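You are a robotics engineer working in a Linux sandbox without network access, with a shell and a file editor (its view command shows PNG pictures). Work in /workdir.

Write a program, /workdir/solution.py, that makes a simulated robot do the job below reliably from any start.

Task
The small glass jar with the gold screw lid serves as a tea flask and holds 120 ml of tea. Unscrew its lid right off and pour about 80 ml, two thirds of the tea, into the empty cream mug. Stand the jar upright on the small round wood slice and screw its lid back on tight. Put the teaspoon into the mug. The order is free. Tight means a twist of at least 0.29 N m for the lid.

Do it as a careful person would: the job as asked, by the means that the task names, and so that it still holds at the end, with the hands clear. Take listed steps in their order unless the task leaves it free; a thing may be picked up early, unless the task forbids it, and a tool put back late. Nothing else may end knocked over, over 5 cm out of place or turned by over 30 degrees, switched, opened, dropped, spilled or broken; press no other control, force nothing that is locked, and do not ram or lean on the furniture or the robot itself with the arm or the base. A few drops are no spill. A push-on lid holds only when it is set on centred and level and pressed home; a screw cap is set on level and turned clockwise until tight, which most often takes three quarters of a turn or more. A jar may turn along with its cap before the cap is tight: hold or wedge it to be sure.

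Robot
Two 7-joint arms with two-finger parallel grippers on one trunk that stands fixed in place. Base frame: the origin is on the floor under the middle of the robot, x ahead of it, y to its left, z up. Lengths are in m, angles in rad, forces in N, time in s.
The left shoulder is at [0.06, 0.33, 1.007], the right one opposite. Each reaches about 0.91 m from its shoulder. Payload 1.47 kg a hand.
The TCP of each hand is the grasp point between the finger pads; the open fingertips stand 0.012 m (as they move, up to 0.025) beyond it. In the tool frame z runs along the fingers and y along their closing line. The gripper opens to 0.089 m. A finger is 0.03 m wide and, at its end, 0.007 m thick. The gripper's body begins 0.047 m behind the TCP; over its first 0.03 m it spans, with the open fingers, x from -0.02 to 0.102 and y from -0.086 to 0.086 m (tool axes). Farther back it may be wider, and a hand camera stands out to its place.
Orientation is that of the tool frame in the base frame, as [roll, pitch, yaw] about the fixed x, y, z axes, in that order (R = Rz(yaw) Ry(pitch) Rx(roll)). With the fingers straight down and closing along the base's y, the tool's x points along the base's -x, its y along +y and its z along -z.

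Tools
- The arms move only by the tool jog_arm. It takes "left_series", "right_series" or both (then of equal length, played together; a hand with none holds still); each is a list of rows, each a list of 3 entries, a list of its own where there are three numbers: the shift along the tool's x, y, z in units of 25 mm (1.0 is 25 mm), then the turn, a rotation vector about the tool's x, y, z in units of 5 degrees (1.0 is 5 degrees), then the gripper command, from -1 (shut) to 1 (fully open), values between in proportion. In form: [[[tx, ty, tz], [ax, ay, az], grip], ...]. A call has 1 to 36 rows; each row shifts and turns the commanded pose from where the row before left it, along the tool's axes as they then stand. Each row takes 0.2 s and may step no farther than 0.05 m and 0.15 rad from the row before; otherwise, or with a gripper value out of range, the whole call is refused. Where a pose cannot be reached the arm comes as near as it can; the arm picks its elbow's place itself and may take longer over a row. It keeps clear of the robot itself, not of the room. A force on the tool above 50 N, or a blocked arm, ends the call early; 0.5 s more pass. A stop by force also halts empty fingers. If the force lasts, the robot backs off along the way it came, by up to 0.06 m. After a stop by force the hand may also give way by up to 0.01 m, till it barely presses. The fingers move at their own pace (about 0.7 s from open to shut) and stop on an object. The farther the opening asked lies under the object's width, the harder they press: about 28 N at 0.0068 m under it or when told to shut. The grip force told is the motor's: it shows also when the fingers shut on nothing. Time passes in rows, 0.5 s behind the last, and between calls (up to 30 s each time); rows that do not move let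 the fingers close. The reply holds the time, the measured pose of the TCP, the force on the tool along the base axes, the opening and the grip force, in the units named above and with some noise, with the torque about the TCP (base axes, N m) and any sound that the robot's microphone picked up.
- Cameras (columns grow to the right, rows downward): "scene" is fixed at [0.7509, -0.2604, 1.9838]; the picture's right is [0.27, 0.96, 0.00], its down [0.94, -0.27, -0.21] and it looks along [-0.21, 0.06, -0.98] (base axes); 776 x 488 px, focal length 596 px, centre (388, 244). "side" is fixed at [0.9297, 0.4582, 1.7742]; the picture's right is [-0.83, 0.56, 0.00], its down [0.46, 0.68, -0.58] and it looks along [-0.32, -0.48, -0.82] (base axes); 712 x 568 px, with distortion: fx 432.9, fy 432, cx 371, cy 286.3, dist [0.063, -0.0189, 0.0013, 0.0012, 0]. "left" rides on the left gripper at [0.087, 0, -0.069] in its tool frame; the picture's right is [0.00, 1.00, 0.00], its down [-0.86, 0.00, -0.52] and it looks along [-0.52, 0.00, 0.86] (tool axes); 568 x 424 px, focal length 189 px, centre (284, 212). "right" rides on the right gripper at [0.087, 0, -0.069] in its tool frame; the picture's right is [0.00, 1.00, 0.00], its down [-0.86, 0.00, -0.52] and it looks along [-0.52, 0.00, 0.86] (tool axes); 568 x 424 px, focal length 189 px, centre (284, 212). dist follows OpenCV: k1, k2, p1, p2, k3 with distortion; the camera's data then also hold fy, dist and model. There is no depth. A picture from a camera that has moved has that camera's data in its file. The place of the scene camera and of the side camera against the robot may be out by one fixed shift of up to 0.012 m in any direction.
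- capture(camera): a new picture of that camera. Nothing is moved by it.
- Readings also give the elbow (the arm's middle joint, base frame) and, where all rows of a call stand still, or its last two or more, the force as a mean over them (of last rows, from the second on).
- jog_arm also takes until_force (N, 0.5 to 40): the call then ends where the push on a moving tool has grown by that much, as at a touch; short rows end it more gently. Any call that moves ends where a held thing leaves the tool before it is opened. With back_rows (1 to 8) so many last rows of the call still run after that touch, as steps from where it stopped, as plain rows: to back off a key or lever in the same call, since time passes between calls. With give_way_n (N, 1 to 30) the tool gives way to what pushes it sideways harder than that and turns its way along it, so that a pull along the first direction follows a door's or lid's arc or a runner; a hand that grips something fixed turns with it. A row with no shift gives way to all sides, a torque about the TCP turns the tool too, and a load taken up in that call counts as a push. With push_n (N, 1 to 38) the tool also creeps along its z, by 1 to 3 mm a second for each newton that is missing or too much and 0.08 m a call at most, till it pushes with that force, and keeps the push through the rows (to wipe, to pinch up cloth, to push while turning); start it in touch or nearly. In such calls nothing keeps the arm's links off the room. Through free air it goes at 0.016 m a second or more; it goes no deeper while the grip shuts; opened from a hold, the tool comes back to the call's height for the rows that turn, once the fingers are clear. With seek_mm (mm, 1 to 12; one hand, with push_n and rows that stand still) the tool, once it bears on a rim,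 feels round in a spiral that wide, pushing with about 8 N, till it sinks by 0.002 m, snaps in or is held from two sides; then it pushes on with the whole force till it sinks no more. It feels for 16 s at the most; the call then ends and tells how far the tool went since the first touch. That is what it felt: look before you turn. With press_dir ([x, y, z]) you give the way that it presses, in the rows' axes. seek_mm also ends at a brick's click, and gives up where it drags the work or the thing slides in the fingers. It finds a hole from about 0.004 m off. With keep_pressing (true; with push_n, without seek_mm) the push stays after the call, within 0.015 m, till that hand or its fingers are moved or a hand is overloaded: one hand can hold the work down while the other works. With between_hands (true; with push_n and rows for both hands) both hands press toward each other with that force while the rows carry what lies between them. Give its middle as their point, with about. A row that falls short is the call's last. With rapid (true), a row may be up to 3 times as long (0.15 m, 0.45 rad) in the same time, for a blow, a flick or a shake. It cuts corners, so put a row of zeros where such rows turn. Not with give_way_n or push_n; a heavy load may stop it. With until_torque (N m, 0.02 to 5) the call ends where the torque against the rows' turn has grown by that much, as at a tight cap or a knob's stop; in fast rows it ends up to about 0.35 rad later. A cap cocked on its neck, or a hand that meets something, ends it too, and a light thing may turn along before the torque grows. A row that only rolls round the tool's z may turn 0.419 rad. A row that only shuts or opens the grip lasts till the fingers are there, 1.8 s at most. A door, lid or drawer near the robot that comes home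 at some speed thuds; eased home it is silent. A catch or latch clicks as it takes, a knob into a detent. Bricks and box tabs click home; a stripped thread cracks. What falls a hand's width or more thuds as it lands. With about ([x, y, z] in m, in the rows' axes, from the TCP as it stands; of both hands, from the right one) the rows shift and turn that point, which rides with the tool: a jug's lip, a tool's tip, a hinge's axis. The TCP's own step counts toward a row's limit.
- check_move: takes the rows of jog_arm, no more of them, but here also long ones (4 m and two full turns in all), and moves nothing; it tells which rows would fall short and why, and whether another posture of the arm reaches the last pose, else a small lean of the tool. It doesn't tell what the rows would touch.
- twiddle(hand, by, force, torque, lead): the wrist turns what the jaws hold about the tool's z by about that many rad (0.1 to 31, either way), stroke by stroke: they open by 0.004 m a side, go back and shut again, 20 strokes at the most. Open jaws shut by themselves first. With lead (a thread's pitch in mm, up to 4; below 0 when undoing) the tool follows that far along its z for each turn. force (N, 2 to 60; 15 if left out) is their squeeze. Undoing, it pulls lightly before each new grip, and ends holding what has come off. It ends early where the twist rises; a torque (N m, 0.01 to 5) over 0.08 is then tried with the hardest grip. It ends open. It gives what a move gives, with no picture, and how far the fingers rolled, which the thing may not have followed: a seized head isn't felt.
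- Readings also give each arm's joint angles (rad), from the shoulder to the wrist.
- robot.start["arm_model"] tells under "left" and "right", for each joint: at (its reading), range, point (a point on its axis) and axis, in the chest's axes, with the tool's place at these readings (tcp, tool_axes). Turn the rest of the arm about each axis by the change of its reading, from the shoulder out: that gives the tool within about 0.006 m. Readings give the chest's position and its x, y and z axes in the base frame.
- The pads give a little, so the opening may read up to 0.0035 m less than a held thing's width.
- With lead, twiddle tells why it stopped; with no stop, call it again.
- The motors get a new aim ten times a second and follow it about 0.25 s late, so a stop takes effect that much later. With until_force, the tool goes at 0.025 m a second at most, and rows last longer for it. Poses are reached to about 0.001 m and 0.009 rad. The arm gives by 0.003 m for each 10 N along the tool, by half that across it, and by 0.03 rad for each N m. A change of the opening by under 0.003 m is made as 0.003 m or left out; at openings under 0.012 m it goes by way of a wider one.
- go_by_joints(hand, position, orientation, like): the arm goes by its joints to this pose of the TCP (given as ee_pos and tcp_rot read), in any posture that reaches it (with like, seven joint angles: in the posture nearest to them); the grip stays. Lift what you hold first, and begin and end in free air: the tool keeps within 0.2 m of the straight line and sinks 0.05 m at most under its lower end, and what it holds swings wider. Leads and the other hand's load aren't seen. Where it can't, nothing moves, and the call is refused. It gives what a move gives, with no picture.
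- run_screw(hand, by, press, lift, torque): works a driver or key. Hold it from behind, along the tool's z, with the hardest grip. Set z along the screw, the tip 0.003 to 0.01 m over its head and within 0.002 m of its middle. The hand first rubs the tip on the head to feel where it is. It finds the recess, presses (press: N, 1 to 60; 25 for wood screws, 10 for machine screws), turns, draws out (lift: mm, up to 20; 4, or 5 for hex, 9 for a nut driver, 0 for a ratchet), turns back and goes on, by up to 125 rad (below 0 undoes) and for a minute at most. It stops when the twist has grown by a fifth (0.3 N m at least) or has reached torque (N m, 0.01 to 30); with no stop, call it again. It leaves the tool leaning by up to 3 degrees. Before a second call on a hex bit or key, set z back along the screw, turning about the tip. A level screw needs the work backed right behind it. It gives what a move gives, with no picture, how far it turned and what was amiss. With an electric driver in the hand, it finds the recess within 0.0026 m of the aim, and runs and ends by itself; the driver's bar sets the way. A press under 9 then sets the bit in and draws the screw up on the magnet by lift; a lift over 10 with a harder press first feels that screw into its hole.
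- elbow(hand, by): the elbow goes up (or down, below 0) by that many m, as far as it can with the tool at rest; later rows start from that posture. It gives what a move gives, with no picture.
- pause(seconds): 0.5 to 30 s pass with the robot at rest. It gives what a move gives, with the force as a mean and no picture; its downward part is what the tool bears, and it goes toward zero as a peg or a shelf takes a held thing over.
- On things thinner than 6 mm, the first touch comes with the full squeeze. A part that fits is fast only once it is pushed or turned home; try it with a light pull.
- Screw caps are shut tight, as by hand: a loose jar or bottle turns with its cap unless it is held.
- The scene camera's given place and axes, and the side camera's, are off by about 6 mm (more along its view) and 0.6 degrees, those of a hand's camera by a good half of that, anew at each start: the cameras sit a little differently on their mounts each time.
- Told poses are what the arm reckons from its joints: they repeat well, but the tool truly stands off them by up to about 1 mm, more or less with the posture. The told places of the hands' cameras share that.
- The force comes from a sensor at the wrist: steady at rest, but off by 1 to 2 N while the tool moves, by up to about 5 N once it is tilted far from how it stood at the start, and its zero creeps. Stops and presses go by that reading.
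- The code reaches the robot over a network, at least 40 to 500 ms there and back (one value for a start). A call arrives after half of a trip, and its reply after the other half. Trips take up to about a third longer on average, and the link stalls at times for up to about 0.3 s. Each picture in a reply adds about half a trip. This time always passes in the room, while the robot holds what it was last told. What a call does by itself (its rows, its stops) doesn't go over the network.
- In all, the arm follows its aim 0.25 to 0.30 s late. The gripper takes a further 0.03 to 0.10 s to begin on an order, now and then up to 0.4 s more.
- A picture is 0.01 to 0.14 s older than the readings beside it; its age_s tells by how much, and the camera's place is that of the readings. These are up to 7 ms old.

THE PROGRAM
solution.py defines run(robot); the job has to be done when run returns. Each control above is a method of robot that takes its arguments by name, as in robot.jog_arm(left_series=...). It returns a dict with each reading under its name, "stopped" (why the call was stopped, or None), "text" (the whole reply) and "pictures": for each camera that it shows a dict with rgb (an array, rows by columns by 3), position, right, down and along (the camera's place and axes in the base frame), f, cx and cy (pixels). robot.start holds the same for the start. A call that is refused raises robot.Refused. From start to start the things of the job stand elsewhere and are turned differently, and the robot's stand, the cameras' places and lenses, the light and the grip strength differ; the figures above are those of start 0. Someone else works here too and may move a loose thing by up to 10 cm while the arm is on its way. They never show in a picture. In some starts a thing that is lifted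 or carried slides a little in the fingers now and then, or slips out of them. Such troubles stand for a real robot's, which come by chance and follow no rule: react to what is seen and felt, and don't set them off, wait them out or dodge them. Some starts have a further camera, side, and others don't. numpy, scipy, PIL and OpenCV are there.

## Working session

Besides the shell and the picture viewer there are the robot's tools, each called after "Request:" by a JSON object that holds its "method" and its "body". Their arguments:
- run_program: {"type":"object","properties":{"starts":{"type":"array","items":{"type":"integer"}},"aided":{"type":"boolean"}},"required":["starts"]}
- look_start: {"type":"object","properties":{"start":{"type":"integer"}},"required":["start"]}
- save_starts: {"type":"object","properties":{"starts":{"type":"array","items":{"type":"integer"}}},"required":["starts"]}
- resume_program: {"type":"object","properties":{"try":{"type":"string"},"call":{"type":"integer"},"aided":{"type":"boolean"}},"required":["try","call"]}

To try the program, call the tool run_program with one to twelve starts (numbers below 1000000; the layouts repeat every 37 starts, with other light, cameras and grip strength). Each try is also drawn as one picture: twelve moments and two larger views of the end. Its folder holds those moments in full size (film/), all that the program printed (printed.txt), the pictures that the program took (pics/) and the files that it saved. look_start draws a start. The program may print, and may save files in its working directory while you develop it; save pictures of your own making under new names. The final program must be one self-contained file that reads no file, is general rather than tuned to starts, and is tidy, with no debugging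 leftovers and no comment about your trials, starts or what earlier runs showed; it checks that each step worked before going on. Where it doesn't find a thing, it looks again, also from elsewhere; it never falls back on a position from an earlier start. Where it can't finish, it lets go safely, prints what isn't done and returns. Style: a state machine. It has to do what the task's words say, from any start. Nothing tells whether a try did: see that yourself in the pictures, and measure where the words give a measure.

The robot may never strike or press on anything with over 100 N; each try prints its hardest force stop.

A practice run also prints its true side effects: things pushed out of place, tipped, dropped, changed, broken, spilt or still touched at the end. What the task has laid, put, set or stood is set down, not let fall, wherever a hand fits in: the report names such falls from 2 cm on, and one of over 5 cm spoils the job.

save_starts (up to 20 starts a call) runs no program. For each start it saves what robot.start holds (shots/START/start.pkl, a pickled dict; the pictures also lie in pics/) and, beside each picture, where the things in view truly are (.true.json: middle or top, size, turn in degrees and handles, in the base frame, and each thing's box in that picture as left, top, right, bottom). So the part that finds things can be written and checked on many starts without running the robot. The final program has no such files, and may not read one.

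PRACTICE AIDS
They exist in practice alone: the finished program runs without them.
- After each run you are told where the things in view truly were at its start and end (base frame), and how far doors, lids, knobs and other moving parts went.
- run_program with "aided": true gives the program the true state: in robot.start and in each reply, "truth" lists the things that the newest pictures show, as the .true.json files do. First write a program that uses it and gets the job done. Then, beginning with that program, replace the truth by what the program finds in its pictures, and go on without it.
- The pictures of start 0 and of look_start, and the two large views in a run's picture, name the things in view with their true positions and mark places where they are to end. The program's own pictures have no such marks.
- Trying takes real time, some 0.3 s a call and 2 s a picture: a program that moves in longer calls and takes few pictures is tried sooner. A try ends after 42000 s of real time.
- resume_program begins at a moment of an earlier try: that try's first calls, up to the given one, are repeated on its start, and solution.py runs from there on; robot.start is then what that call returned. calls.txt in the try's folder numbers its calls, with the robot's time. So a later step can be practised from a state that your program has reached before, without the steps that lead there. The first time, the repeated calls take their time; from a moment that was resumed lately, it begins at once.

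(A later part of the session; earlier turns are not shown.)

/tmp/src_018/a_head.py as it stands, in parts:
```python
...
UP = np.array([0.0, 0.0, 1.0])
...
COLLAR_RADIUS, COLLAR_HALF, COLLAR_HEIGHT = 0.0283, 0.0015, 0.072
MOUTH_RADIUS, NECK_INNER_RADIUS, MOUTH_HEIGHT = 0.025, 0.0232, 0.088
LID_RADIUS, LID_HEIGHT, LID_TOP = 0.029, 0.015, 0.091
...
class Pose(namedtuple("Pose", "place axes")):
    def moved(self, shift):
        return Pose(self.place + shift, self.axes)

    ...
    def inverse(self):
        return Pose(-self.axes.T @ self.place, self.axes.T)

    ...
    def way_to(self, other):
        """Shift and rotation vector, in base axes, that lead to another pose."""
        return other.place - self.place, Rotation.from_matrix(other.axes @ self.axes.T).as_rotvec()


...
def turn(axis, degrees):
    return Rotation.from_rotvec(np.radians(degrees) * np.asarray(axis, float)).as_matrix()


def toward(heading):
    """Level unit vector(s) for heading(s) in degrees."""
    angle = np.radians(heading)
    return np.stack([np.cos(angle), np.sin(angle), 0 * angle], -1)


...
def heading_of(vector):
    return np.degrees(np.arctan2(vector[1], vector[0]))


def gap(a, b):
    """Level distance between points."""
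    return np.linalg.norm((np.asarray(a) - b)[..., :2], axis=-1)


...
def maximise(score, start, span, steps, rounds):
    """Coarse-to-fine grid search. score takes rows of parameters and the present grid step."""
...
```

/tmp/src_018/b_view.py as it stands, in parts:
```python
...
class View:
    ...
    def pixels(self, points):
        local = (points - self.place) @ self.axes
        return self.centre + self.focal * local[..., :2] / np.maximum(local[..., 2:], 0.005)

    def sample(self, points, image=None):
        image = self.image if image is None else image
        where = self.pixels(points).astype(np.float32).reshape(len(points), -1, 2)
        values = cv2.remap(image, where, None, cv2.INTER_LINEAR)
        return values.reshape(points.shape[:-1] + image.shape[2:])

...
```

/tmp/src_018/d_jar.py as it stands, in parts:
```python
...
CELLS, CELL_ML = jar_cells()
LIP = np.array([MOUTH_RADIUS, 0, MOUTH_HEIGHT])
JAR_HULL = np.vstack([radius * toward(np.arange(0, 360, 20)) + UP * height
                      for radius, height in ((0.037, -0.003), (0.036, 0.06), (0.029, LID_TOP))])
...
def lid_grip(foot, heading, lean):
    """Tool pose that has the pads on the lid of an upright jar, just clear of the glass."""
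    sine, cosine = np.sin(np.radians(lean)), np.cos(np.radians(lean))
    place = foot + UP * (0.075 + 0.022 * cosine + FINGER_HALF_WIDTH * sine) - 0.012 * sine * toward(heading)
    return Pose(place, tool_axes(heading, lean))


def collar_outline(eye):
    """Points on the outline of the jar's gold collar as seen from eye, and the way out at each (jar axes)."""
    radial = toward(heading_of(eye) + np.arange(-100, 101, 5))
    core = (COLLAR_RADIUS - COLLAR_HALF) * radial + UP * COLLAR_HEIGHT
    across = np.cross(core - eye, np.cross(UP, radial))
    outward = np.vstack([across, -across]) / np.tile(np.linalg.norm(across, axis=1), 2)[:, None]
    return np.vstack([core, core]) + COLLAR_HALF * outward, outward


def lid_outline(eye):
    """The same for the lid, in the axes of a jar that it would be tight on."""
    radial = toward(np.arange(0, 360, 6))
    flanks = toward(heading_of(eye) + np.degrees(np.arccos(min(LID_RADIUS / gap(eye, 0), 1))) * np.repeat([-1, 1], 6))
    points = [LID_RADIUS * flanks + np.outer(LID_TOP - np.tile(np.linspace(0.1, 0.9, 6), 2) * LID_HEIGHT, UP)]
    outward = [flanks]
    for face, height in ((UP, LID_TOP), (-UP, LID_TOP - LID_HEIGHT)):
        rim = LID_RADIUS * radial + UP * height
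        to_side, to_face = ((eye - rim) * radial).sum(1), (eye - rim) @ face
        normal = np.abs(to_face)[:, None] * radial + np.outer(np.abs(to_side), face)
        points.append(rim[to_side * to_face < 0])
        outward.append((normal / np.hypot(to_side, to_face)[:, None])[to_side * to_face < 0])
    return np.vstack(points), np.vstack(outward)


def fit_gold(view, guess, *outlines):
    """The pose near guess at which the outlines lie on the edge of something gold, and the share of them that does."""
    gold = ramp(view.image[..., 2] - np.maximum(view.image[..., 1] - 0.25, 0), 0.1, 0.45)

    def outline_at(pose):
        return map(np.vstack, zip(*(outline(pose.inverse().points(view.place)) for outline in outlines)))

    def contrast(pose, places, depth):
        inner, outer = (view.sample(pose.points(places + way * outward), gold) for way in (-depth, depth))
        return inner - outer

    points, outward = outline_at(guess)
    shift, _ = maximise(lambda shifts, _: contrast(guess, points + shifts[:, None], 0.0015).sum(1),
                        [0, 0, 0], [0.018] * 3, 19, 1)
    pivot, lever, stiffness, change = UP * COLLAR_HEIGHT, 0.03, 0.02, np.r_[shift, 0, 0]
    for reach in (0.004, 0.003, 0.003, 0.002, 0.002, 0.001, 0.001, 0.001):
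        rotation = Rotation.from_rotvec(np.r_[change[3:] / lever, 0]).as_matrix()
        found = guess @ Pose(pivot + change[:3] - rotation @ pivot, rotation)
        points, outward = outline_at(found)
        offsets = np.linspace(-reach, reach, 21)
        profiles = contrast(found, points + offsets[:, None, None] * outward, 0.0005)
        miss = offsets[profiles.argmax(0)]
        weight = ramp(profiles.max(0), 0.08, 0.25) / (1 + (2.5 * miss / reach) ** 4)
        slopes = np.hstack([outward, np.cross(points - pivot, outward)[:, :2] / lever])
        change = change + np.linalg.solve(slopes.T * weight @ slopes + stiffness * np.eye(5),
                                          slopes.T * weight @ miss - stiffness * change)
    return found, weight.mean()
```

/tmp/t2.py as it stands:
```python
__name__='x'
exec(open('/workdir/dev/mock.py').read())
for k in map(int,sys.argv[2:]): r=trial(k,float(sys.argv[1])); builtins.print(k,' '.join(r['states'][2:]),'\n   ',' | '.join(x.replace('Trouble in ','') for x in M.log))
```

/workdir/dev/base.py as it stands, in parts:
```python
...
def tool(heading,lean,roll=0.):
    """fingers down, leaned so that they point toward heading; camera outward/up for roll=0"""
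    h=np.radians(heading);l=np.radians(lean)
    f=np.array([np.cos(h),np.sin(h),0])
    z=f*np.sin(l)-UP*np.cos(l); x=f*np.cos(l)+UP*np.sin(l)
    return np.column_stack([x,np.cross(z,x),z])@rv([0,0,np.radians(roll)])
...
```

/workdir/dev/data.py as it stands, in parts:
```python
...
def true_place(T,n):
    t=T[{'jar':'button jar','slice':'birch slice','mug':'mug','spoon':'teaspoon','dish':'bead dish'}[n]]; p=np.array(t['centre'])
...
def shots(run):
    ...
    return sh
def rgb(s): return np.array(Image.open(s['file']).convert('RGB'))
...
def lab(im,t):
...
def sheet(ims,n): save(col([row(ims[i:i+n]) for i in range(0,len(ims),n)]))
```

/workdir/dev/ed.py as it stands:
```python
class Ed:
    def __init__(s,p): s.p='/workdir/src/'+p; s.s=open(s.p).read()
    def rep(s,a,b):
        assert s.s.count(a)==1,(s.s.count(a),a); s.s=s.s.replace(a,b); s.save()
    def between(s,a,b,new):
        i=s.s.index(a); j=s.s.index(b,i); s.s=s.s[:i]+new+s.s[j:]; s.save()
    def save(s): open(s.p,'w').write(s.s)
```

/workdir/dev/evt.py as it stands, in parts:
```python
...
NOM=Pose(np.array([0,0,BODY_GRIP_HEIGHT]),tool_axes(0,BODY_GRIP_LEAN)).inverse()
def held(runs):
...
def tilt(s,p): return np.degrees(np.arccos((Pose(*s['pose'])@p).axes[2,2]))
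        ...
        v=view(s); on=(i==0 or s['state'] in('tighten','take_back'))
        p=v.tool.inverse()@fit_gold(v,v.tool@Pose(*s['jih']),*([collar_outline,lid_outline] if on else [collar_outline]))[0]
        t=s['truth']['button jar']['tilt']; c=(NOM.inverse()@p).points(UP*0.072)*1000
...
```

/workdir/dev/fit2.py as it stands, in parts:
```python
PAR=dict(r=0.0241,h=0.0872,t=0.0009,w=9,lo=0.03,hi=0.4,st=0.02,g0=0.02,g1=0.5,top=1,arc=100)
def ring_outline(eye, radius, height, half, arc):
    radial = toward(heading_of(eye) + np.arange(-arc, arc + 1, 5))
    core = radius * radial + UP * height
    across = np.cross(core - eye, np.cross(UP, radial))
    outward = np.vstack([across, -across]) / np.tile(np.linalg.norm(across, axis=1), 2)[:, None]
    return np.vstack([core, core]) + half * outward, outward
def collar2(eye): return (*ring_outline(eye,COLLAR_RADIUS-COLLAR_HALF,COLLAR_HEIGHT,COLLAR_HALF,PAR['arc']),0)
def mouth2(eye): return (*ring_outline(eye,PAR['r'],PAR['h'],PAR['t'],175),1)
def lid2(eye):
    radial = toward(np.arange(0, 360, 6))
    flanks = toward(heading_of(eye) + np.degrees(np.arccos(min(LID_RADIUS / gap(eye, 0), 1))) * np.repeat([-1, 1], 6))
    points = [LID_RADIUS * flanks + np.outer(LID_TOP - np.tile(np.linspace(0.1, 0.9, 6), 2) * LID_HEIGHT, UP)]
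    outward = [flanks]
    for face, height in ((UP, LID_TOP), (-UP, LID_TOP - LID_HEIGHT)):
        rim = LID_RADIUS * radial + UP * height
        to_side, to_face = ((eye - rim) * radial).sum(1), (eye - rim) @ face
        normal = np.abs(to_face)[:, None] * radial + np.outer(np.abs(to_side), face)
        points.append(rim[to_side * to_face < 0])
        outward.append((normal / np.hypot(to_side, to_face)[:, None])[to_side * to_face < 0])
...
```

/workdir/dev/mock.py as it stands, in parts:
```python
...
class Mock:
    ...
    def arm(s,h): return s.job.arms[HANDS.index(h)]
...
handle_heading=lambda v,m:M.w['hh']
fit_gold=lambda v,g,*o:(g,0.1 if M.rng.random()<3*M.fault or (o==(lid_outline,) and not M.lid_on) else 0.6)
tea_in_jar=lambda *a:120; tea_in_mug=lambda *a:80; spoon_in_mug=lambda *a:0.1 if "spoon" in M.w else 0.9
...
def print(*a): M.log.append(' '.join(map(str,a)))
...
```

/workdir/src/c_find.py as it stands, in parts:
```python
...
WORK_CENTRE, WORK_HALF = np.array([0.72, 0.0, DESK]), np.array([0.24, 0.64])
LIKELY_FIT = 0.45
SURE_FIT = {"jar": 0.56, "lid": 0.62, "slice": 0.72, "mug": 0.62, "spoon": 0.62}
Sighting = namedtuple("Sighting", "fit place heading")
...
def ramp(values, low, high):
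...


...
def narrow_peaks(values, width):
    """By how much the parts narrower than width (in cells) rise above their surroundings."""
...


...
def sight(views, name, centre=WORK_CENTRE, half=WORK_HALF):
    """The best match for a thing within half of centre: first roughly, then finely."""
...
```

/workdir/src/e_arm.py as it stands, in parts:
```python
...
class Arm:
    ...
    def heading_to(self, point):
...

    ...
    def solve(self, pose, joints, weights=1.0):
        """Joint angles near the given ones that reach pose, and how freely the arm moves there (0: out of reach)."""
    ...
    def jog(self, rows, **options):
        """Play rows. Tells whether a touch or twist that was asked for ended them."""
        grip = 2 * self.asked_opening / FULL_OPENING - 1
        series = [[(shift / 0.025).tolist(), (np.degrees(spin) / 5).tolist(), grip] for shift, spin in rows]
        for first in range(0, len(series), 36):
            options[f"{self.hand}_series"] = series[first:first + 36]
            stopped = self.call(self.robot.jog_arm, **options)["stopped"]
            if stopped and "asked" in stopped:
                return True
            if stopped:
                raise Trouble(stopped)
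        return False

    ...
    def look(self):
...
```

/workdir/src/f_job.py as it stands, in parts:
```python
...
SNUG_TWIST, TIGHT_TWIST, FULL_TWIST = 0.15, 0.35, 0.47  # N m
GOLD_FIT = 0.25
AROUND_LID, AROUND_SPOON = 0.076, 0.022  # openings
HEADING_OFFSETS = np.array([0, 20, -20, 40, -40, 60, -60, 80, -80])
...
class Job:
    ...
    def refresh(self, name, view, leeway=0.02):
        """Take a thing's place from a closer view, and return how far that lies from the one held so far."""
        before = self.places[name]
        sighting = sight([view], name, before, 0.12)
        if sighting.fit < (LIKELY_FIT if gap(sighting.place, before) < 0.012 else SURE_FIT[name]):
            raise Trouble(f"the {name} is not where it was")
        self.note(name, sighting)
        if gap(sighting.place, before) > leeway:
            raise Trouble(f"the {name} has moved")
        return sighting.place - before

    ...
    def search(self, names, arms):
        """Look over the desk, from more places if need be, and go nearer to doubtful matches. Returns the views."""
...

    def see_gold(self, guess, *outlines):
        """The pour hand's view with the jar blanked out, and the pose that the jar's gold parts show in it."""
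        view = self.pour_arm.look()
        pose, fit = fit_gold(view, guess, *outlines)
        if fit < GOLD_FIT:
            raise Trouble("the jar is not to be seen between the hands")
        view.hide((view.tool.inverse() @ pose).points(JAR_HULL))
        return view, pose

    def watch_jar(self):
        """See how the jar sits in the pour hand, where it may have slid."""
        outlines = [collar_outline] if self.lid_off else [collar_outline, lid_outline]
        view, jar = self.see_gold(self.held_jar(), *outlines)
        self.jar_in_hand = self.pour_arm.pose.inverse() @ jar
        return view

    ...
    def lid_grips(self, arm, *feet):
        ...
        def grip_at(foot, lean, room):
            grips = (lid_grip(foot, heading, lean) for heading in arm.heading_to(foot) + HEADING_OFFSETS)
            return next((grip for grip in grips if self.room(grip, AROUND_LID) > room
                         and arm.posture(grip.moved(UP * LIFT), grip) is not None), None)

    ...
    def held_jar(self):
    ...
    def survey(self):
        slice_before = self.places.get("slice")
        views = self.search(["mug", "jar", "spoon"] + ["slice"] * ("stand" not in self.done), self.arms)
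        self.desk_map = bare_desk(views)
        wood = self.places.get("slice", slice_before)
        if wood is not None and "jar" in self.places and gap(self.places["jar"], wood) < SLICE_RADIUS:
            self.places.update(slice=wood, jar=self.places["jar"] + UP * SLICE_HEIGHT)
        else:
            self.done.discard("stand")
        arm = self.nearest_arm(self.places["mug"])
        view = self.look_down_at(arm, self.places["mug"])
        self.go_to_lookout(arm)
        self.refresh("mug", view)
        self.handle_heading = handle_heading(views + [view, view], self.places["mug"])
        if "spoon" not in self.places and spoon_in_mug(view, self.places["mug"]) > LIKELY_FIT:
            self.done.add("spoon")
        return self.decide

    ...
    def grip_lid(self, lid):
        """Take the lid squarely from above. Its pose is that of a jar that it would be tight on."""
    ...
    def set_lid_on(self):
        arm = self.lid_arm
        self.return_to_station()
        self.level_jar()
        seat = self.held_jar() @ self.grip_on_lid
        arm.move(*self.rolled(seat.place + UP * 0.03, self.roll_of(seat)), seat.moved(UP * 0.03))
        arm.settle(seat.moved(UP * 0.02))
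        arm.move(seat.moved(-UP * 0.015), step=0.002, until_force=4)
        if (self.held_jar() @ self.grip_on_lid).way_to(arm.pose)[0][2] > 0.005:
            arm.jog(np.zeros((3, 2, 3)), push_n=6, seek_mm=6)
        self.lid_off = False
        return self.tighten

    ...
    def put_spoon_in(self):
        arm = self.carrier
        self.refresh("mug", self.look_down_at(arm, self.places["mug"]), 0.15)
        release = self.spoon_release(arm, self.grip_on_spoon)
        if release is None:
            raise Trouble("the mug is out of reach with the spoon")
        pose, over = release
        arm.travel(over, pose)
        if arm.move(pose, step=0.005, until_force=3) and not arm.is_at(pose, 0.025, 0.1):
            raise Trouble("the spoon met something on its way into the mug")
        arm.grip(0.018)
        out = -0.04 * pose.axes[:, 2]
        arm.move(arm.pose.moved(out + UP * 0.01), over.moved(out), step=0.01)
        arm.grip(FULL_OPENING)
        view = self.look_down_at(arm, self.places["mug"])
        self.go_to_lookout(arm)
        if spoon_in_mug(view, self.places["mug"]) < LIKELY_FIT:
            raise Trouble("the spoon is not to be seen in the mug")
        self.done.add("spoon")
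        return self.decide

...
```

```bash
cd /workdir; python3 - <<'E'
exec(open('/workdir/dev/ed.py').read())
e=Ed('d_jar.py')
e.between("def collar_outline","def lid_outline",'''def ring_outline(eye, radius, height, half, arc):
    """Points on the outline of a ring round the jar as seen from eye, and the way out at each (jar axes)."""
    radial = toward(heading_of(eye) + np.arange(-arc, arc + 1, 5))
    core = radius * radial + UP * height
    across = np.cross(core - eye, np.cross(UP, radial))
    outward = np.vstack([across, -across]) / np.tile(np.linalg.norm(across, axis=1), 2)[:, None]
    return np.vstack([core, core]) + half * outward, outward


def collar_outline(eye):
    return ring_outline(eye, COLLAR_RADIUS - COLLAR_HALF, COLLAR_HEIGHT, COLLAR_HALF, 90)


def mouth_outline(eye):
    return ring_outline(eye, MOUTH_RADIUS - MOUTH_HALF, MOUTH_HEIGHT - MOUTH_HALF, MOUTH_HALF, 175)


''')
e.rep('"""The same for the lid, in the axes of a jar that it would be tight on."""','"""In the axes of a jar that the lid would be tight on."""')
e.s=e.s[:e.s.index("def fit_gold")]+'''def fit_jar(view, guess, *outlines):
    """The pose near guess at which the outlines lie on edges in the view, and the share of them that does.

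    Collar and lid show as gold, the glass mouth as a thin dark ring.
    """
    gold = 1 - ramp(view.image[..., 2] - np.maximum(view.image[..., 1] - 0.25, 0), 0.5, 0.02) ** 2
    image = np.dstack([gold, ramp(narrow_peaks(-view.image[..., 0], 0.05 * view.focal), 0.03, 0.4)])
    pivot, lever, stiffness = UP * COLLAR_HEIGHT, 0.03, 0.02

    def model(change):
        """The pose for a change (shift, lever times turn), its outline, and the contrast across that outline."""
        def contrast(shifts, depth):
            inner, outer = (view.sample(pose.points(points + shifts + way * outward), image) for way in (-depth, depth))
            return np.choose(layers, np.moveaxis(inner - outer, -1, 0))

        rotation = Rotation.from_rotvec(np.r_[change[3:] / lever, 0]).as_matrix()
        pose = guess @ Pose(pivot + change[:3] - rotation @ pivot, rotation)
        parts = [outline(pose.inverse().points(view.place)) for outline in outlines]
        layers = np.repeat([outline is mouth_outline for outline in outlines], [len(part[0]) for part in parts])
        points, outward = map(np.vstack, zip(*parts))
        return pose, points, outward, contrast

    def fit_from(pitch):
        change = np.array([0, 0, 0, 0, lever * np.radians(pitch)])
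        contrast = model(change)[-1]
        change[:3] = maximise(lambda shifts, _: contrast(shifts[:, None], 0.0012).sum(1), [0] * 3, [0.016] * 3, 17, 1)[0]
        for reach in (0.004, 0.003, 0.003, 0.002, 0.002, 0.001, 0.001, 0.001):
            pose, points, outward, contrast = model(change)
            offsets = np.linspace(-reach, reach, 21)
            profiles = contrast(offsets[:, None, None] * outward, 0.0005)
            miss = offsets[profiles.argmax(0)]
            weight = ramp(profiles.max(0), 0.08, 0.25) / (1 + (2.5 * miss / reach) ** 4)
            slopes = np.hstack([outward, np.cross(points - pivot, outward)[:, :2] / lever])
            change += np.linalg.solve(slopes.T * weight @ slopes + stiffness * np.eye(5),
                                      slopes.T * weight @ miss - stiffness * change)
        return pose, weight.mean()

    return max(map(fit_from, (0, -6, 6)), key=lambda result: result[1])


'''
e.save()
e=Ed('a_head.py')
e.rep("MOUTH_RADIUS, NECK_INNER_RADIUS, MOUTH_HEIGHT = 0.025, 0.0232, 0.088","MOUTH_RADIUS, MOUTH_HALF, MOUTH_HEIGHT, NECK_INNER_RADIUS = 0.025, 0.0007, 0.088, 0.0232")
e=Ed('f_job.py')
e.s=e.s.replace('fit_gold','fit_jar').replace('see_gold','see_jar').replace('GOLD_FIT','OUTLINE_FIT')
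e.rep("and the pose that the jar's gold parts show in it.","and the pose that these outlines show in it.")
e.rep("""        outlines = [collar_outline] if self.lid_off else [collar_outline, lid_outline]
        view, jar = self.see_jar(self.held_jar(), *outlines)
""","""        view, jar = self.see_jar(self.held_jar(), collar_outline, mouth_outline if self.lid_off else lid_outline)
""")
e.rep("""            lid = self.see_jar(jar, collar_outline, lid_outline)[1]
            self.grip_lid(lid)
            if np.linalg.norm(lid.points(UP * LID_TOP) - jar.points(UP * LID_TOP)) > 0.007:
""","""            off_seat = self.see_jar(jar, lid_outline)[1].points(LID_MIDDLE) - jar.points(LID_MIDDLE)
            self.grip_lid(jar.moved(off_seat))
            if np.linalg.norm(off_seat) > 0.007:
""")
e.rep("""        if fit_jar(self.pour_arm.look(), self.held_jar(), lid_outline)[1] > 2 * OUTLINE_FIT:
""","""        view, jar = self.pour_arm.look(), self.held_jar()
        if fit_jar(view, jar, collar_outline, lid_outline)[1] > fit_jar(view, jar, collar_outline, mouth_outline)[1]:
""")
e=Ed('d_jar.py'); e.rep("LIP = np.array([MOUTH_RADIUS, 0, MOUTH_HEIGHT])\n","LIP, LID_MIDDLE = np.array([MOUTH_RADIUS, 0, MOUTH_HEIGHT]), UP * (LID_TOP - LID_HEIGHT / 2)\n")
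E
sed -i 's/fit_gold/fit_jar/g' dev/wrap.py dev/after.py dev/mock.py dev/evt.py
sed -i 's/(o==(lid_outline,) and not M.lid_on)/("fetch_lid" in stack() and (lid_outline in o)!=M.lid_on)/' dev/mock.py
cat > /tmp/e3.py <<'E'
__name__='x'
exec(open('/workdir/dev/evt.py').read())
rng=np.random.default_rng(0)
def pert(k=1): 
    R=turn([0,1,0],k*rng.uniform(-8,8)); g=UP*0.026; return NOM@Pose(g-R@g+k*rng.uniform(-0.006,0.006,3)*[1,0,1],R)
E=[];t0=time.time()
for r,S in held(['018','019']):
    o=[]
    for s in S:
        v=view(s); T=s['truth']
        if s['state'] in('approach_mug','pour'):
            p,f=fit_jar(v,v.tool@pert(),collar_outline,mouth_outline); E.append(tilt(s,v.tool.inverse()@p)-T['button jar']['tilt'])
        if s['state']=='tighten':
            p,f=fit_jar(v,v.tool@NOM,lid_outline); o+=['lid %.2f'%f,((p.points(LID_MIDDLE)-T['lid']['centre'])*1000).round(1),'up',round(T['lid']['centre'][2]-T['button jar']['centre'][2]-0.0395,4)]
        if s['state'] in('tighten','set_lid_on'): o.append(s['state'][0]+' %.2f/%.2f'%tuple(fit_jar(v,v.tool@NOM,collar_outline,x)[1] for x in(lid_outline,mouth_outline)))
    print(r,*o)
E=np.array(E); print(E.mean(),E.std(),E.min(),E.max(),time.time()-t0)
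E
python3 /tmp/e3.py; grep -E 'set_lid_on|unscrew' runs/019_start61/log.txt | sed -E 's/ q \[[^]]*\]//; s/STOP stopped in (row [0-9]+).*/\1/; s/teaspoon.*//' | cut -c1-190 | sed -n '5,32p'
```

```text
018_start0 s 0.43/0.74 lid 0.80 [ 1.6 -0.7 -1.1] up 0.0035 t 0.56/0.27
018_start38 s 0.45/0.75 lid 0.80 [ 0.3 -1.7 -0.6] up 0.0035 t 0.56/0.38
018_start40 s 0.44/0.70 lid 0.80 [ 0.3  1.2 -0.1] up 0.0035 t 0.60/0.36
018_start41 s 0.43/0.79 lid 0.77 [ 0.5  0.4 -1.1] up 0.0035 t 0.62/0.41
018_start48 s 0.44/0.71 lid 0.81 [ 1.   0.5 -0.9] up 0.0035 t 0.56/0.34
018_start53 s 0.43/0.71 lid 0.78 [ 0.9 -1.1 -0.6] up 0.0035 t 0.57/0.36
018_start63 s 0.42/0.76 lid 0.77 [ 1.7 -0.9 -0.1] up 0.0035 t 0.56/0.32
018_start69 s 0.40/0.70 lid 0.77 [ 0.3 -0.8 -0.2] up 0.0035 t 0.56/0.39
019_start25 s 0.41/0.69 lid 0.79 [ 0.9  0.8 -0.6] up 0.0035 t 0.57/0.42
019_start32 s 0.44/0.65 lid 0.79 [ 0.9 -0.8 -1.2] up 0.0035 t 0.60/0.38
019_start35 s 0.43/0.64 lid 0.80 [ 1.2 -1.1 -0.8] up 0.0035 t 0.57/0.32
019_start42 s 0.45/0.68 lid 0.79 [ 1.1  0.5 -1.1] up 0.0035 t 0.59/0.24
019_start54 s 0.45/0.77 lid 0.74 [ 0.4 -0.5 -0.8] up 0.0035 t 0.59/0.36
019_start59 s 0.44/0.61 lid 0.78 [ 0.5 -1.3 -0.4] up 0.0035 t 0.58/0.31
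019_start61 s 0.43/0.69 s 0.35/0.25 s 0.35/0.27 s 0.37/0.27 lid 0.81 [ 0.6  1.  -0.6] up 0.0035 t 0.57/0.35
019_start77 s 0.42/0.66 lid 0.77 [ 0.7  1.6 -1.1] up 0.0035 t 0.59/0.40
-0.17075483427448163 0.341207471847379 -0.8761767016422439 0.6261863055543415 56.88962721824646
   SIGHT gold unscrew 2 fit 0.56 d [1.3, -0.3, -2.6] [-0.2, -0.4] err [-0.0, 1.0, -1.0]
40 [86] 69.1 unscrew jog r 1  [0.6789, 0.1795, 0.9584] [-0.042, -1.47, -2.412] F [0.5, 0.0, -1.2] T [-0.12, 0.13, 0.05] w 0.0672 28.2 
41 [88] 70.4 unscrew jog l 3  [0.68, 0.1799, 1.0287] [3.138, -0.003, -2.939] F [0.1, 0.0, 0.0] T [-0.02, 0.01, 0.0] w 0.0888 0.0 
42 [91] 72.4 unscrew jog l 1  [0.68, 0.1794, 1.0284] [3.131, 0.0, -2.941] F [-0.2, 0.0, -0.1] T [-0.01, -0.01, 0.0] w 0.0576 27.7 
43 [105] 80.4 unscrew jog l 36  [0.6803, 0.1797, 1.0325] [3.142, 0.004, 2.049] F [0.3, -0.1, -0.1] T [0.0, 0.05, -0.01] w 0.0576 28.0 
44 [107] 81.8 unscrew jog l 3  [0.6804, 0.1798, 1.0324] [-3.141, 0.003, 2.468] F [-0.1, 0.3, -0.3] T [-0.04, 0.01, 0.0] w 0.0576 28.1 
45 [111] 84.8 unscrew jog l 11 {'until_force': 7} [0.6801, 0.1802, 1.0622] [-3.142, 0.004, 2.466] F [0.3, 0.1, -0.2] T [-0.03, 0.04, 0.0] w 0.0576 28.3 
46 LOOK unscrew right button jar [0.68, 0.18, 0.974] t1 y-106.0 lid [0.68, 0.18, 1.048] t0 y-156.0 
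   SIGHT gold unscrew 1 fit 0.68 d [-1.4, 0.0, 1.5] [-0.8, -0.6] err [-0.8, 0.4, 1.2]
57 [666] 113.3 set_lid_on jog r 9  [0.7325, -0.1053, 0.9159] [3.126, -1.225, 0.78] F [0.3, 0.0, -0.3] T [-0.13, 0.14, 0.03] w 0.0672 27.8 
58 [674] 117.1 set_lid_on jog r 15  [0.69, 0.1866, 0.9557] [3.135, -1.229, 0.691] F [0.3, -0.1, -0.4] T [-0.09, 0.13, 0.03] w 0.0672 27.3 
59 [677] 119.1 set_lid_on jog r 6  [0.6785, 0.1795, 0.9585] [0.077, -1.477, -2.529] F [0.3, 0.2, -0.5] T [-0.1, 0.11, 0.01] w 0.0672 27.4 
60 LOOK set_lid_on right button jar [0.68, 0.18, 0.974] t1 y-105.0 lid [0.68, 0.42, 1.046] t0 y-156.0 
   SIGHT gold set_lid_on 1 fit 0.73 d [-0.2, 0.2, 0.2] [0.0, 0.2] err [-0.9, 0.1, 0.7]
61 [682] 120.7 set_lid_on jog r 1  [0.6797, 0.1794, 0.9573] [-0.061, -1.478, -2.393] F [0.2, 0.1, -0.6] T [-0.09, 0.1, 0.01] w 0.0672 27.6 
62 [688] 124.0 set_lid_on jog l 13  [0.6817, 0.1801, 1.061] [-3.121, 0.005, 2.473] F [0.3, -0.1, 0.0] T [0.0, 0.03, -0.01] w 0.0576 27.3 
63 [689] 125.0 set_lid_on jog l 1  [0.6816, 0.18, 1.0507] [-3.123, 0.005, 2.473] F [0.2, 0.1, -0.1] T [-0.02, 0.02, -0.01] w 0.0576 27.8 
64 [694] 128.1 set_lid_on jog l 18 {'until_force': 4} [0.682, 0.1805, 1.0353] [-3.121, 0.004, 2.473] F [0.6, -0.2, 1.2] T [-0.01, 0.07, 0.0] w 0.0576 28.3 row 12
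65 [708] 135.0 set_lid_on jog l 3 {'push_n': 6, 'seek_mm': 6} [0.6814, 0.1787, 1.0256] [-3.128, 0.005, 2.466] F [0.7, 1.0, 2.0] T [-0.05, 0.05, 0.01] w 0.0576 28.1 row 3
Trouble in set_lid_on: stopped in row 3 (left hand): it sank and bears again, or is held from two sides; the commanded pose is now the measured one
66 [710] 136.0 set_lid_on jog r 1  [0.6792, 0.1793, 0.9547] [-0.068, -1.478, -2.384] F [0.8, -0.9, -6.0] T [0.07, -0.07, 0.0] w 0.0668 27.1 
67 LOOK set_lid_on right button jar [0.68, 0.18, 0.971] t1 y-105.0 lid [0.681, 0.18, 1.014] t1 y-157.0 
   SIGHT gold set_lid_on 1 fit 0.48 d [0.4, -0.1, 0.4] [0.4, 0.0] err [0.2, -0.3, 0.3]
68 [713] 137.4 set_lid_on jog r 1  [0.679, 0.1794, 0.9569] [-0.045, -1.475, -2.408] F [2.3, -1.2, -8.0] T [0.0, 0.21, 0.01] w 0.0668 27.1 
69 [717] 139.8 set_lid_on jog l 4  [0.6822, 0.1799, 1.0548] [-3.122, 0.007, 2.475] F [0.2, 0.1, 0.0] T [-0.02, 0.04, 0.0] w 0.0576 27.5 
70 [719] 140.8 set_lid_on jog l 1  [0.6811, 0.1805, 1.0512] [-3.112, 0.004, 2.466] F [0.5, -0.1, 0.0] T [0.0, 0.06, -0.01] w 0.0576 27.9 
71 [722] 142.6 set_lid_on jog l 1  [0.6814, 0.18, 1.051] [-3.123, 0.005, 2.475] F [0.1, 0.2, -0.2] T [-0.04, 0.01, -0.01] w 0.0576 27.3 
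72 [727] 145.3 set_lid_on jog l 18 {'until_force': 4} [0.6819, 0.1808, 1.0377] [-3.123, 0.005, 2.475] F [0.2, 0.0, 1.0] T [-0.02, 0.07, 0.0] w 0.0576 27.8 row 10
```

```bash
cd /workdir; grep -h "set_lid_on.*until_force" runs/01[89]*/log.txt | sed -E 's/.*\} \[[^,]*, [^,]*, ([0-9.]*)\].*/\1/' | tr '\n' ' '; echo; for r in 019_start35 018_start0; do echo == $r; grep -E 'take_spoon|lay_spoon' runs/$r/log.txt | grep -E 'LOOK|SIGHT|Trouble|until|w 0.00|w 0.0 ' | sed -E 's/ q \[[^]]*\]//; s/STOP stopped in (row [0-9]+) \(left hand\):(.{25}).*/\1\2/; s/button jar.*teaspoon/teaspoon/; s/ T \[[^]]*\]//; s/^([0-9]+) \[[0-9]+\] [0-9.]+/\1/' | cut -c1-190; done
```

```text
1.0277 1.0276 1.0281 1.0292 1.0285 1.0297 1.0298 1.0281 1.0249 1.0285 1.0256 1.0272 1.0282 1.0265 1.0353 1.0377 1.0392 1.0352 1.0275 
== 019_start35
116 LOOK take_spoon left teaspoon [0.75, 0.351, 0.757] t0 y37.0
   SIGHT take_spoon spoon fit 0.86 [0.75, 0.351] err [0.0, 0.0] -1
119 take_spoon jog l 18 {'until_force': 3} [0.7337, 0.3389, 0.775] [3.135, 0.0, -2.516] F [0.8, 0.3, 0.3] w 0.0213 0.0 row 16 the force on the tool ch
121 take_spoon jog l 1  [0.7337, 0.3389, 0.775] [3.135, 0.0, -2.516] F [1.0, 0.2, -0.6] w 0.0 22.2 
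Trouble in take_spoon: the left hand has missed the spoon
159 LOOK take_spoon left teaspoon [0.825, 0.412, 0.757] t0 y37.0
   SIGHT take_spoon spoon fit 0.86 [0.825, 0.412] err [0.0, 0.0] -1
161 take_spoon jog l 18 {'until_force': 3} [0.8049, 0.3977, 0.7775] [-3.141, 0.175, -2.517] F [0.7, 0.1, -0.2] w 0.0216 0.1 row 17 the force on the tool ch
163 take_spoon jog l 1  [0.8049, 0.3978, 0.7774] [-3.141, 0.176, -2.517] F [0.8, 0.1, -0.6] w 0.0081 27.6 
164 take_spoon jog l 12  [0.8042, 0.3963, 0.8285] [-3.141, 0.176, -2.517] F [0.4, 0.2, -0.6] w 0.0 22.7 row 5 the held thing left the 
Trouble in take_spoon: the spoon has slipped out of the left hand
202 LOOK take_spoon left teaspoon [0.824, 0.407, 0.757] t18 y35.0
   SIGHT take_spoon spoon fit 0.70 [0.824, 0.41] err [0.0, 3.0] -2
205 take_spoon jog l 18 {'until_force': 3} [0.8023, 0.3958, 0.7771] [3.141, 0.173, -2.573] F [0.3, 0.0, -0.2] w 0.0216 0.0 row 17 the force on the tool ch
207 take_spoon jog l 1  [0.8023, 0.3958, 0.7782] [3.141, 0.173, -2.573] F [0.2, 0.0, -0.6] w 0.0081 27.8 
208 take_spoon jog l 12  [0.7673, 0.3924, 0.9392] [3.141, 0.173, -2.566] F [0.2, 0.1, -1.3] w 0.0081 28.1 
== 018_start0
107 LOOK take_spoon left teaspoon [0.774, 0.35, 0.757] t0 y73.0
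   SIGHT take_spoon spoon fit 0.92 [0.772, 0.348] err [-2.0, -2.0] -1
110 take_spoon jog l 17 {'until_force': 3} [0.7666, 0.3278, 0.7753] [-3.14, -0.002, -1.885] F [-0.8, 0.5, 0.7] w 0.0215 0.1 row 16 the force on the tool ch
112 take_spoon jog l 1  [0.7664, 0.3273, 0.7754] [3.14, 0.002, -1.885] F [-0.1, 0.7, -0.2] w 0.0 22.9 
Trouble in take_spoon: the spoon is not in the left hand
131 LOOK take_spoon left teaspoon [0.702, 0.415, 0.757] t13 y75.0
   SIGHT take_spoon spoon fit 0.85 [0.701, 0.414] err [-1.0, -1.0] 1
133 take_spoon jog l 18 {'until_force': 3} [0.696, 0.3934, 0.7752] [-3.14, -0.002, -1.811] F [-0.3, 0.6, 0.7] w 0.0215 0.0 row 15 the force on the tool ch
135 take_spoon jog l 1  [0.6959, 0.3933, 0.7751] [-3.14, 0.005, -1.812] F [-0.4, 0.8, -0.3] w 0.0079 28.0 
136 take_spoon jog l 12  [0.6966, 0.3939, 0.9401] [3.136, -0.002, -1.8] F [0.0, 0.4, -0.6] w 0.0 15.9  heard: thud
Trouble in take_spoon: the spoon is not in the left hand
153 LOOK take_spoon left teaspoon [0.662, 0.316, 0.758] t176 y52.0
   SIGHT take_spoon spoon fit 0.69 [0.658, 0.312] err [-4.0, -4.0] -1
155 take_spoon jog l 18 {'until_force': 3} [0.645, 0.2959, 0.7754] [3.14, 0.0, -2.257] F [0.0, 0.4, 1.0] w 0.0215 0.1 row 17 the force on the tool ch
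157 take_spoon jog l 1  [0.6451, 0.2958, 0.7754] [3.14, 0.0, -2.257] F [-0.2, 0.0, -0.1] w 0.0079 27.7 
158 take_spoon jog l 12  [0.644, 0.2957, 0.941] [3.14, 0.0, -2.248] F [-0.2, 0.4, -0.2] w 0.0079 28.2 
```

```bash
cd /workdir; grep 'SIGHT survey' runs/019_start35/log.txt | cut -c16-80 | tr '\n' '|'; grep -B3 -A12 'Trouble in take_jar' runs/018_start63/log.txt | grep SIGHT;  python3 - <<'E'
exec(open('/workdir/dev/data.py').read())
ims=[]
for d in sorted(glob.glob('/workdir/runs/019*'))+['/workdir/runs/018_start63']:
    s=[x for x in shots(d.split('/')[-1]) if x['state']=='put_spoon_in'][-1]
    ims.append(lab(rgb(s)[20:320,40:530],s['run']))
sheet(ims,3)
E
```

```text
 mug fit 0.70 [0.815, 0.0] err [-0.9, 2.5]| mug fit 0.79 [0.815, -0.002] err [-0.3, 0.5]| jar fit 0.70 [0.727, -0.195] err [0.7, -0.7]| spoon fit 0.90 [0.748, 0.351] err [-2.0, 0.0] -1| slice fit 0.88 [0.83, -0.325] err [2.0, -0.3]| mug fit 0.85 [0.818, -0.001] err [2.3, 1.2]| mug fit 0.67 [0.815, 0.0] err [-0.2, 2.5]| mug fit 0.83 [0.817, 0.0] err [1.1, 2.5]| jar fit 0.38 [0.828, -0.327] err [-0.9, -2.6]| spoon fit 0.89 [0.822, 0.413] err [-3.0, 1.0] -1| jar fit 0.69 [0.833, -0.327] err [4.4, -3.4]| mug fit 0.83 [0.816, -0.001] err [0.4, 1.2]| mug fit 0.66 [0.82, -0.001] err [4.6, 1.1]| mug fit 0.87 [0.818, -0.002] err [2.6, 0.4]| jar fit 0.40 [0.829, -0.326] err [-0.4, -2.0]| spoon fit 0.72 [0.821, 0.408] err [-3.0, 1.0] -2| jar fit 0.69 [0.834, -0.327] err [5.1, -2.7]| mug fit 0.87 [0.819, -0.002] err [3.3, 0.4]|   SIGHT take_jar jar fit 0.54 [0.764, -0.073] err [59.5, 102.3]
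```

View /tmp/m.png

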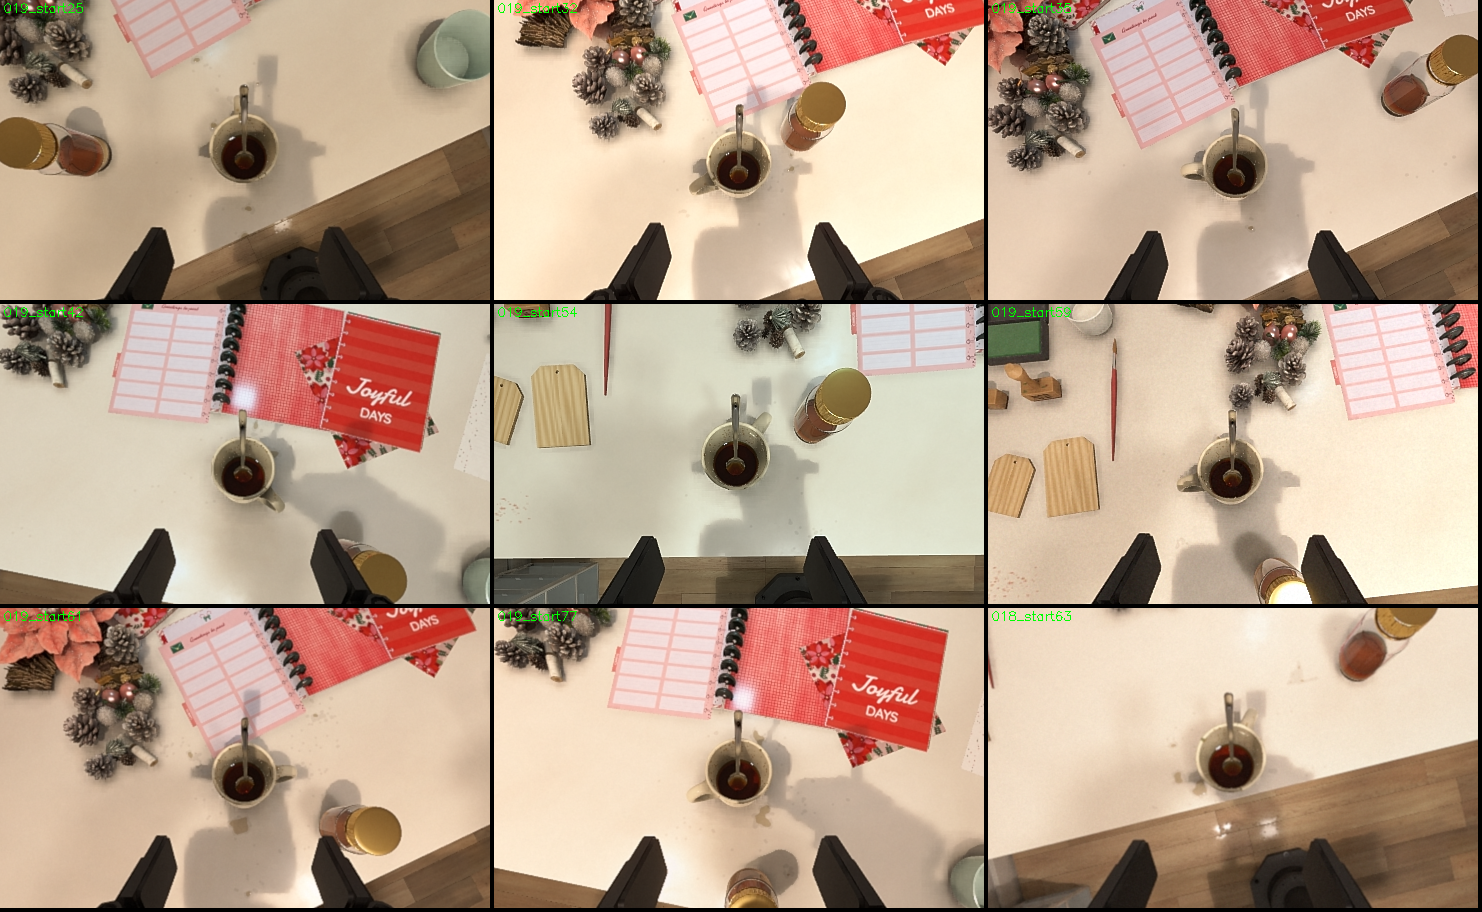

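```bash
cd /workdir; python3 - <<'E'
exec(open('/workdir/dev/ed.py').read())
e=Ed('e_arm.py')
e.rep('if stopped and "asked" in stopped:','if stopped and ("asked" in stopped or "seek_mm" in options):')
e.rep("Tells whether a touch or twist that was asked for ended them.","Tells whether a touch, twist or search that was asked for ended them.")
e=Ed('f_job.py')
e.rep("way_to(arm.pose)[0][2] > 0.005:","way_to(arm.pose)[0][2] > 0.0015:")
e.rep("""        if sighting.fit < (LIKELY_FIT if gap(sighting.place, before) < 0.012 else SURE_FIT[name]):
""","""        if sighting.fit < SURE_FIT[name]:
            sighting = sight([view], name, before, 0.01)
        if sighting.fit < LIKELY_FIT:
""")
E
cat > dev/fits.py <<'E'
import glob,re,sys,collections,math
T=collections.defaultdict(list)
for d in sorted(sum([glob.glob(f'/workdir/runs/{p}*') for p in sys.argv[1:]],[])):
    for l in open(d+'/log.txt'):
        m=re.search(r'SIGHT (\w+) (\w+) fit (-?[\d.]+) .*err \[(.*), (.*)\]',l)
        if m and m[1]!='gold':
            e=math.hypot(float(m[4]),float(m[5])); T[m[2],m[1],e<12].append((float(m[3]),d[-11:].split('/')[-1].replace('start',''),round(e)))
for k in sorted(T):
    v=sorted(T[k],reverse=not k[2]); print(*k,len(v),*['%.2f@%s'%x[:2] for x in v[:4]],'maxerr %d'%max(x[2] for x in v) if k[2] else '')
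E
python3 dev/fits.py 018 019; python3 - <<'E'
exec(open('/workdir/dev/data.py').read())
ims=[]
for d in sorted(glob.glob('/workdir/runs/01[89]*')):
    for s in shots(d.split('/')[-1]):
        if s['state']=='take_jar':
            v=view(s); p=true_place(s['truth'],'jar'); f=sight([v],'jar',p,0.01).fit; u=v.pixels(p+UP*0.09)
            ims.append((f,lab(cv2.resize(cv2.getRectSubPix(rgb(s),(180,180),(int(u[0]),int(u[1]))),None,fx=1.3,fy=1.3),'%s %.2f'%(s['run'],f))))
sheet([i for f,i in sorted(ims,key=lambda x:x[0])[:6]],6)
E
```

```text
jar pass_jar_on True 6 0.88@018_41 0.88@019_54 0.89@019_42 0.90@019_42 maxerr 2
jar stand_jar True 16 0.84@018_0 0.85@018_53 0.85@019_77 0.86@019_32 maxerr 3
jar survey True 31 0.38@019_35 0.40@019_35 0.64@018_0 0.64@018_40 maxerr 6
jar take_jar False 1 0.54@018_63 
jar take_jar True 44 0.49@019_77 0.61@018_63 0.66@018_41 0.66@018_69 maxerr 5
mug approach_mug True 15 0.86@018_38 0.87@019_54 0.87@019_59 0.90@019_25 maxerr 3
mug pour False 15 0.40@018_48 0.32@019_25 0.30@018_41 0.26@018_38 
mug pour True 15 0.71@019_59 0.74@018_41 0.75@018_40 0.75@019_32 maxerr 3
mug put_spoon_in True 21 0.59@019_59 0.63@018_48 0.65@018_41 0.66@019_25 maxerr 3
mug survey True 61 0.66@019_35 0.67@019_35 0.70@019_35 0.75@019_59 maxerr 5
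slice stand_jar False 32 0.50@019_77 0.41@018_41 0.40@018_69 0.34@019_61 
slice stand_jar True 16 0.86@018_0 0.88@018_41 0.91@019_77 0.92@018_53 maxerr 5
slice survey True 17 0.85@018_40 0.86@019_32 0.88@018_0 0.88@018_63 maxerr 4
spoon survey True 32 0.62@018_53 0.65@018_53 0.67@019_25 0.68@018_40 maxerr 4
spoon take_spoon True 28 0.69@018_0 0.70@019_35 0.71@018_53 0.76@019_32 maxerr 6
```

View /tmp/m.png

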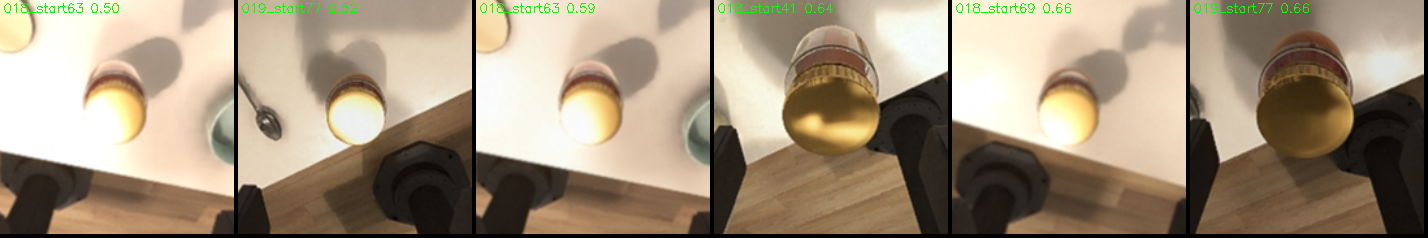

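```bash
cd /workdir; python3 - <<'E'
exec(open('/workdir/dev/ed.py').read())
e=Ed('c_find.py')
e.rep("LIKELY_FIT = 0.45\n","LIKELY_FIT, IN_MUG_FIT = 0.37, 0.47\n")
e=Ed('f_job.py')
e.rep('self.places["mug"]) < LIKELY_FIT','self.places["mug"]) < IN_MUG_FIT')
e.rep('self.places["mug"]) > LIKELY_FIT','self.places["mug"]) > IN_MUG_FIT')
e.rep("""            grips = (lid_grip(foot, heading, lean) for heading in arm.heading_to(foot) + HEADING_OFFSETS)
""","""            headings = arm.heading_to(foot) + np.roll(HEADING_OFFSETS, -self.troubles[self.goal])
            grips = (lid_grip(foot, heading, lean) for heading in headings)
""")
E
python3 /tmp/t2.py 0 3 | cut -c1-400; ./build.sh dev/wrap.py
```

```text
3 take_jarR pass_jar_onR take_jarL hand_overL unscrewL approach_mugL pourR set_lid_onR tightenL take_backR stand_jarL take_spoonL lay_spoon_downL surveyL take_spoonR put_spoon_inR 
    The mug holds about 80 ml of the jar's 120 ml. | The lid is on with a twist of 0.50 N m. | The job is done.
1429 solution.py
```

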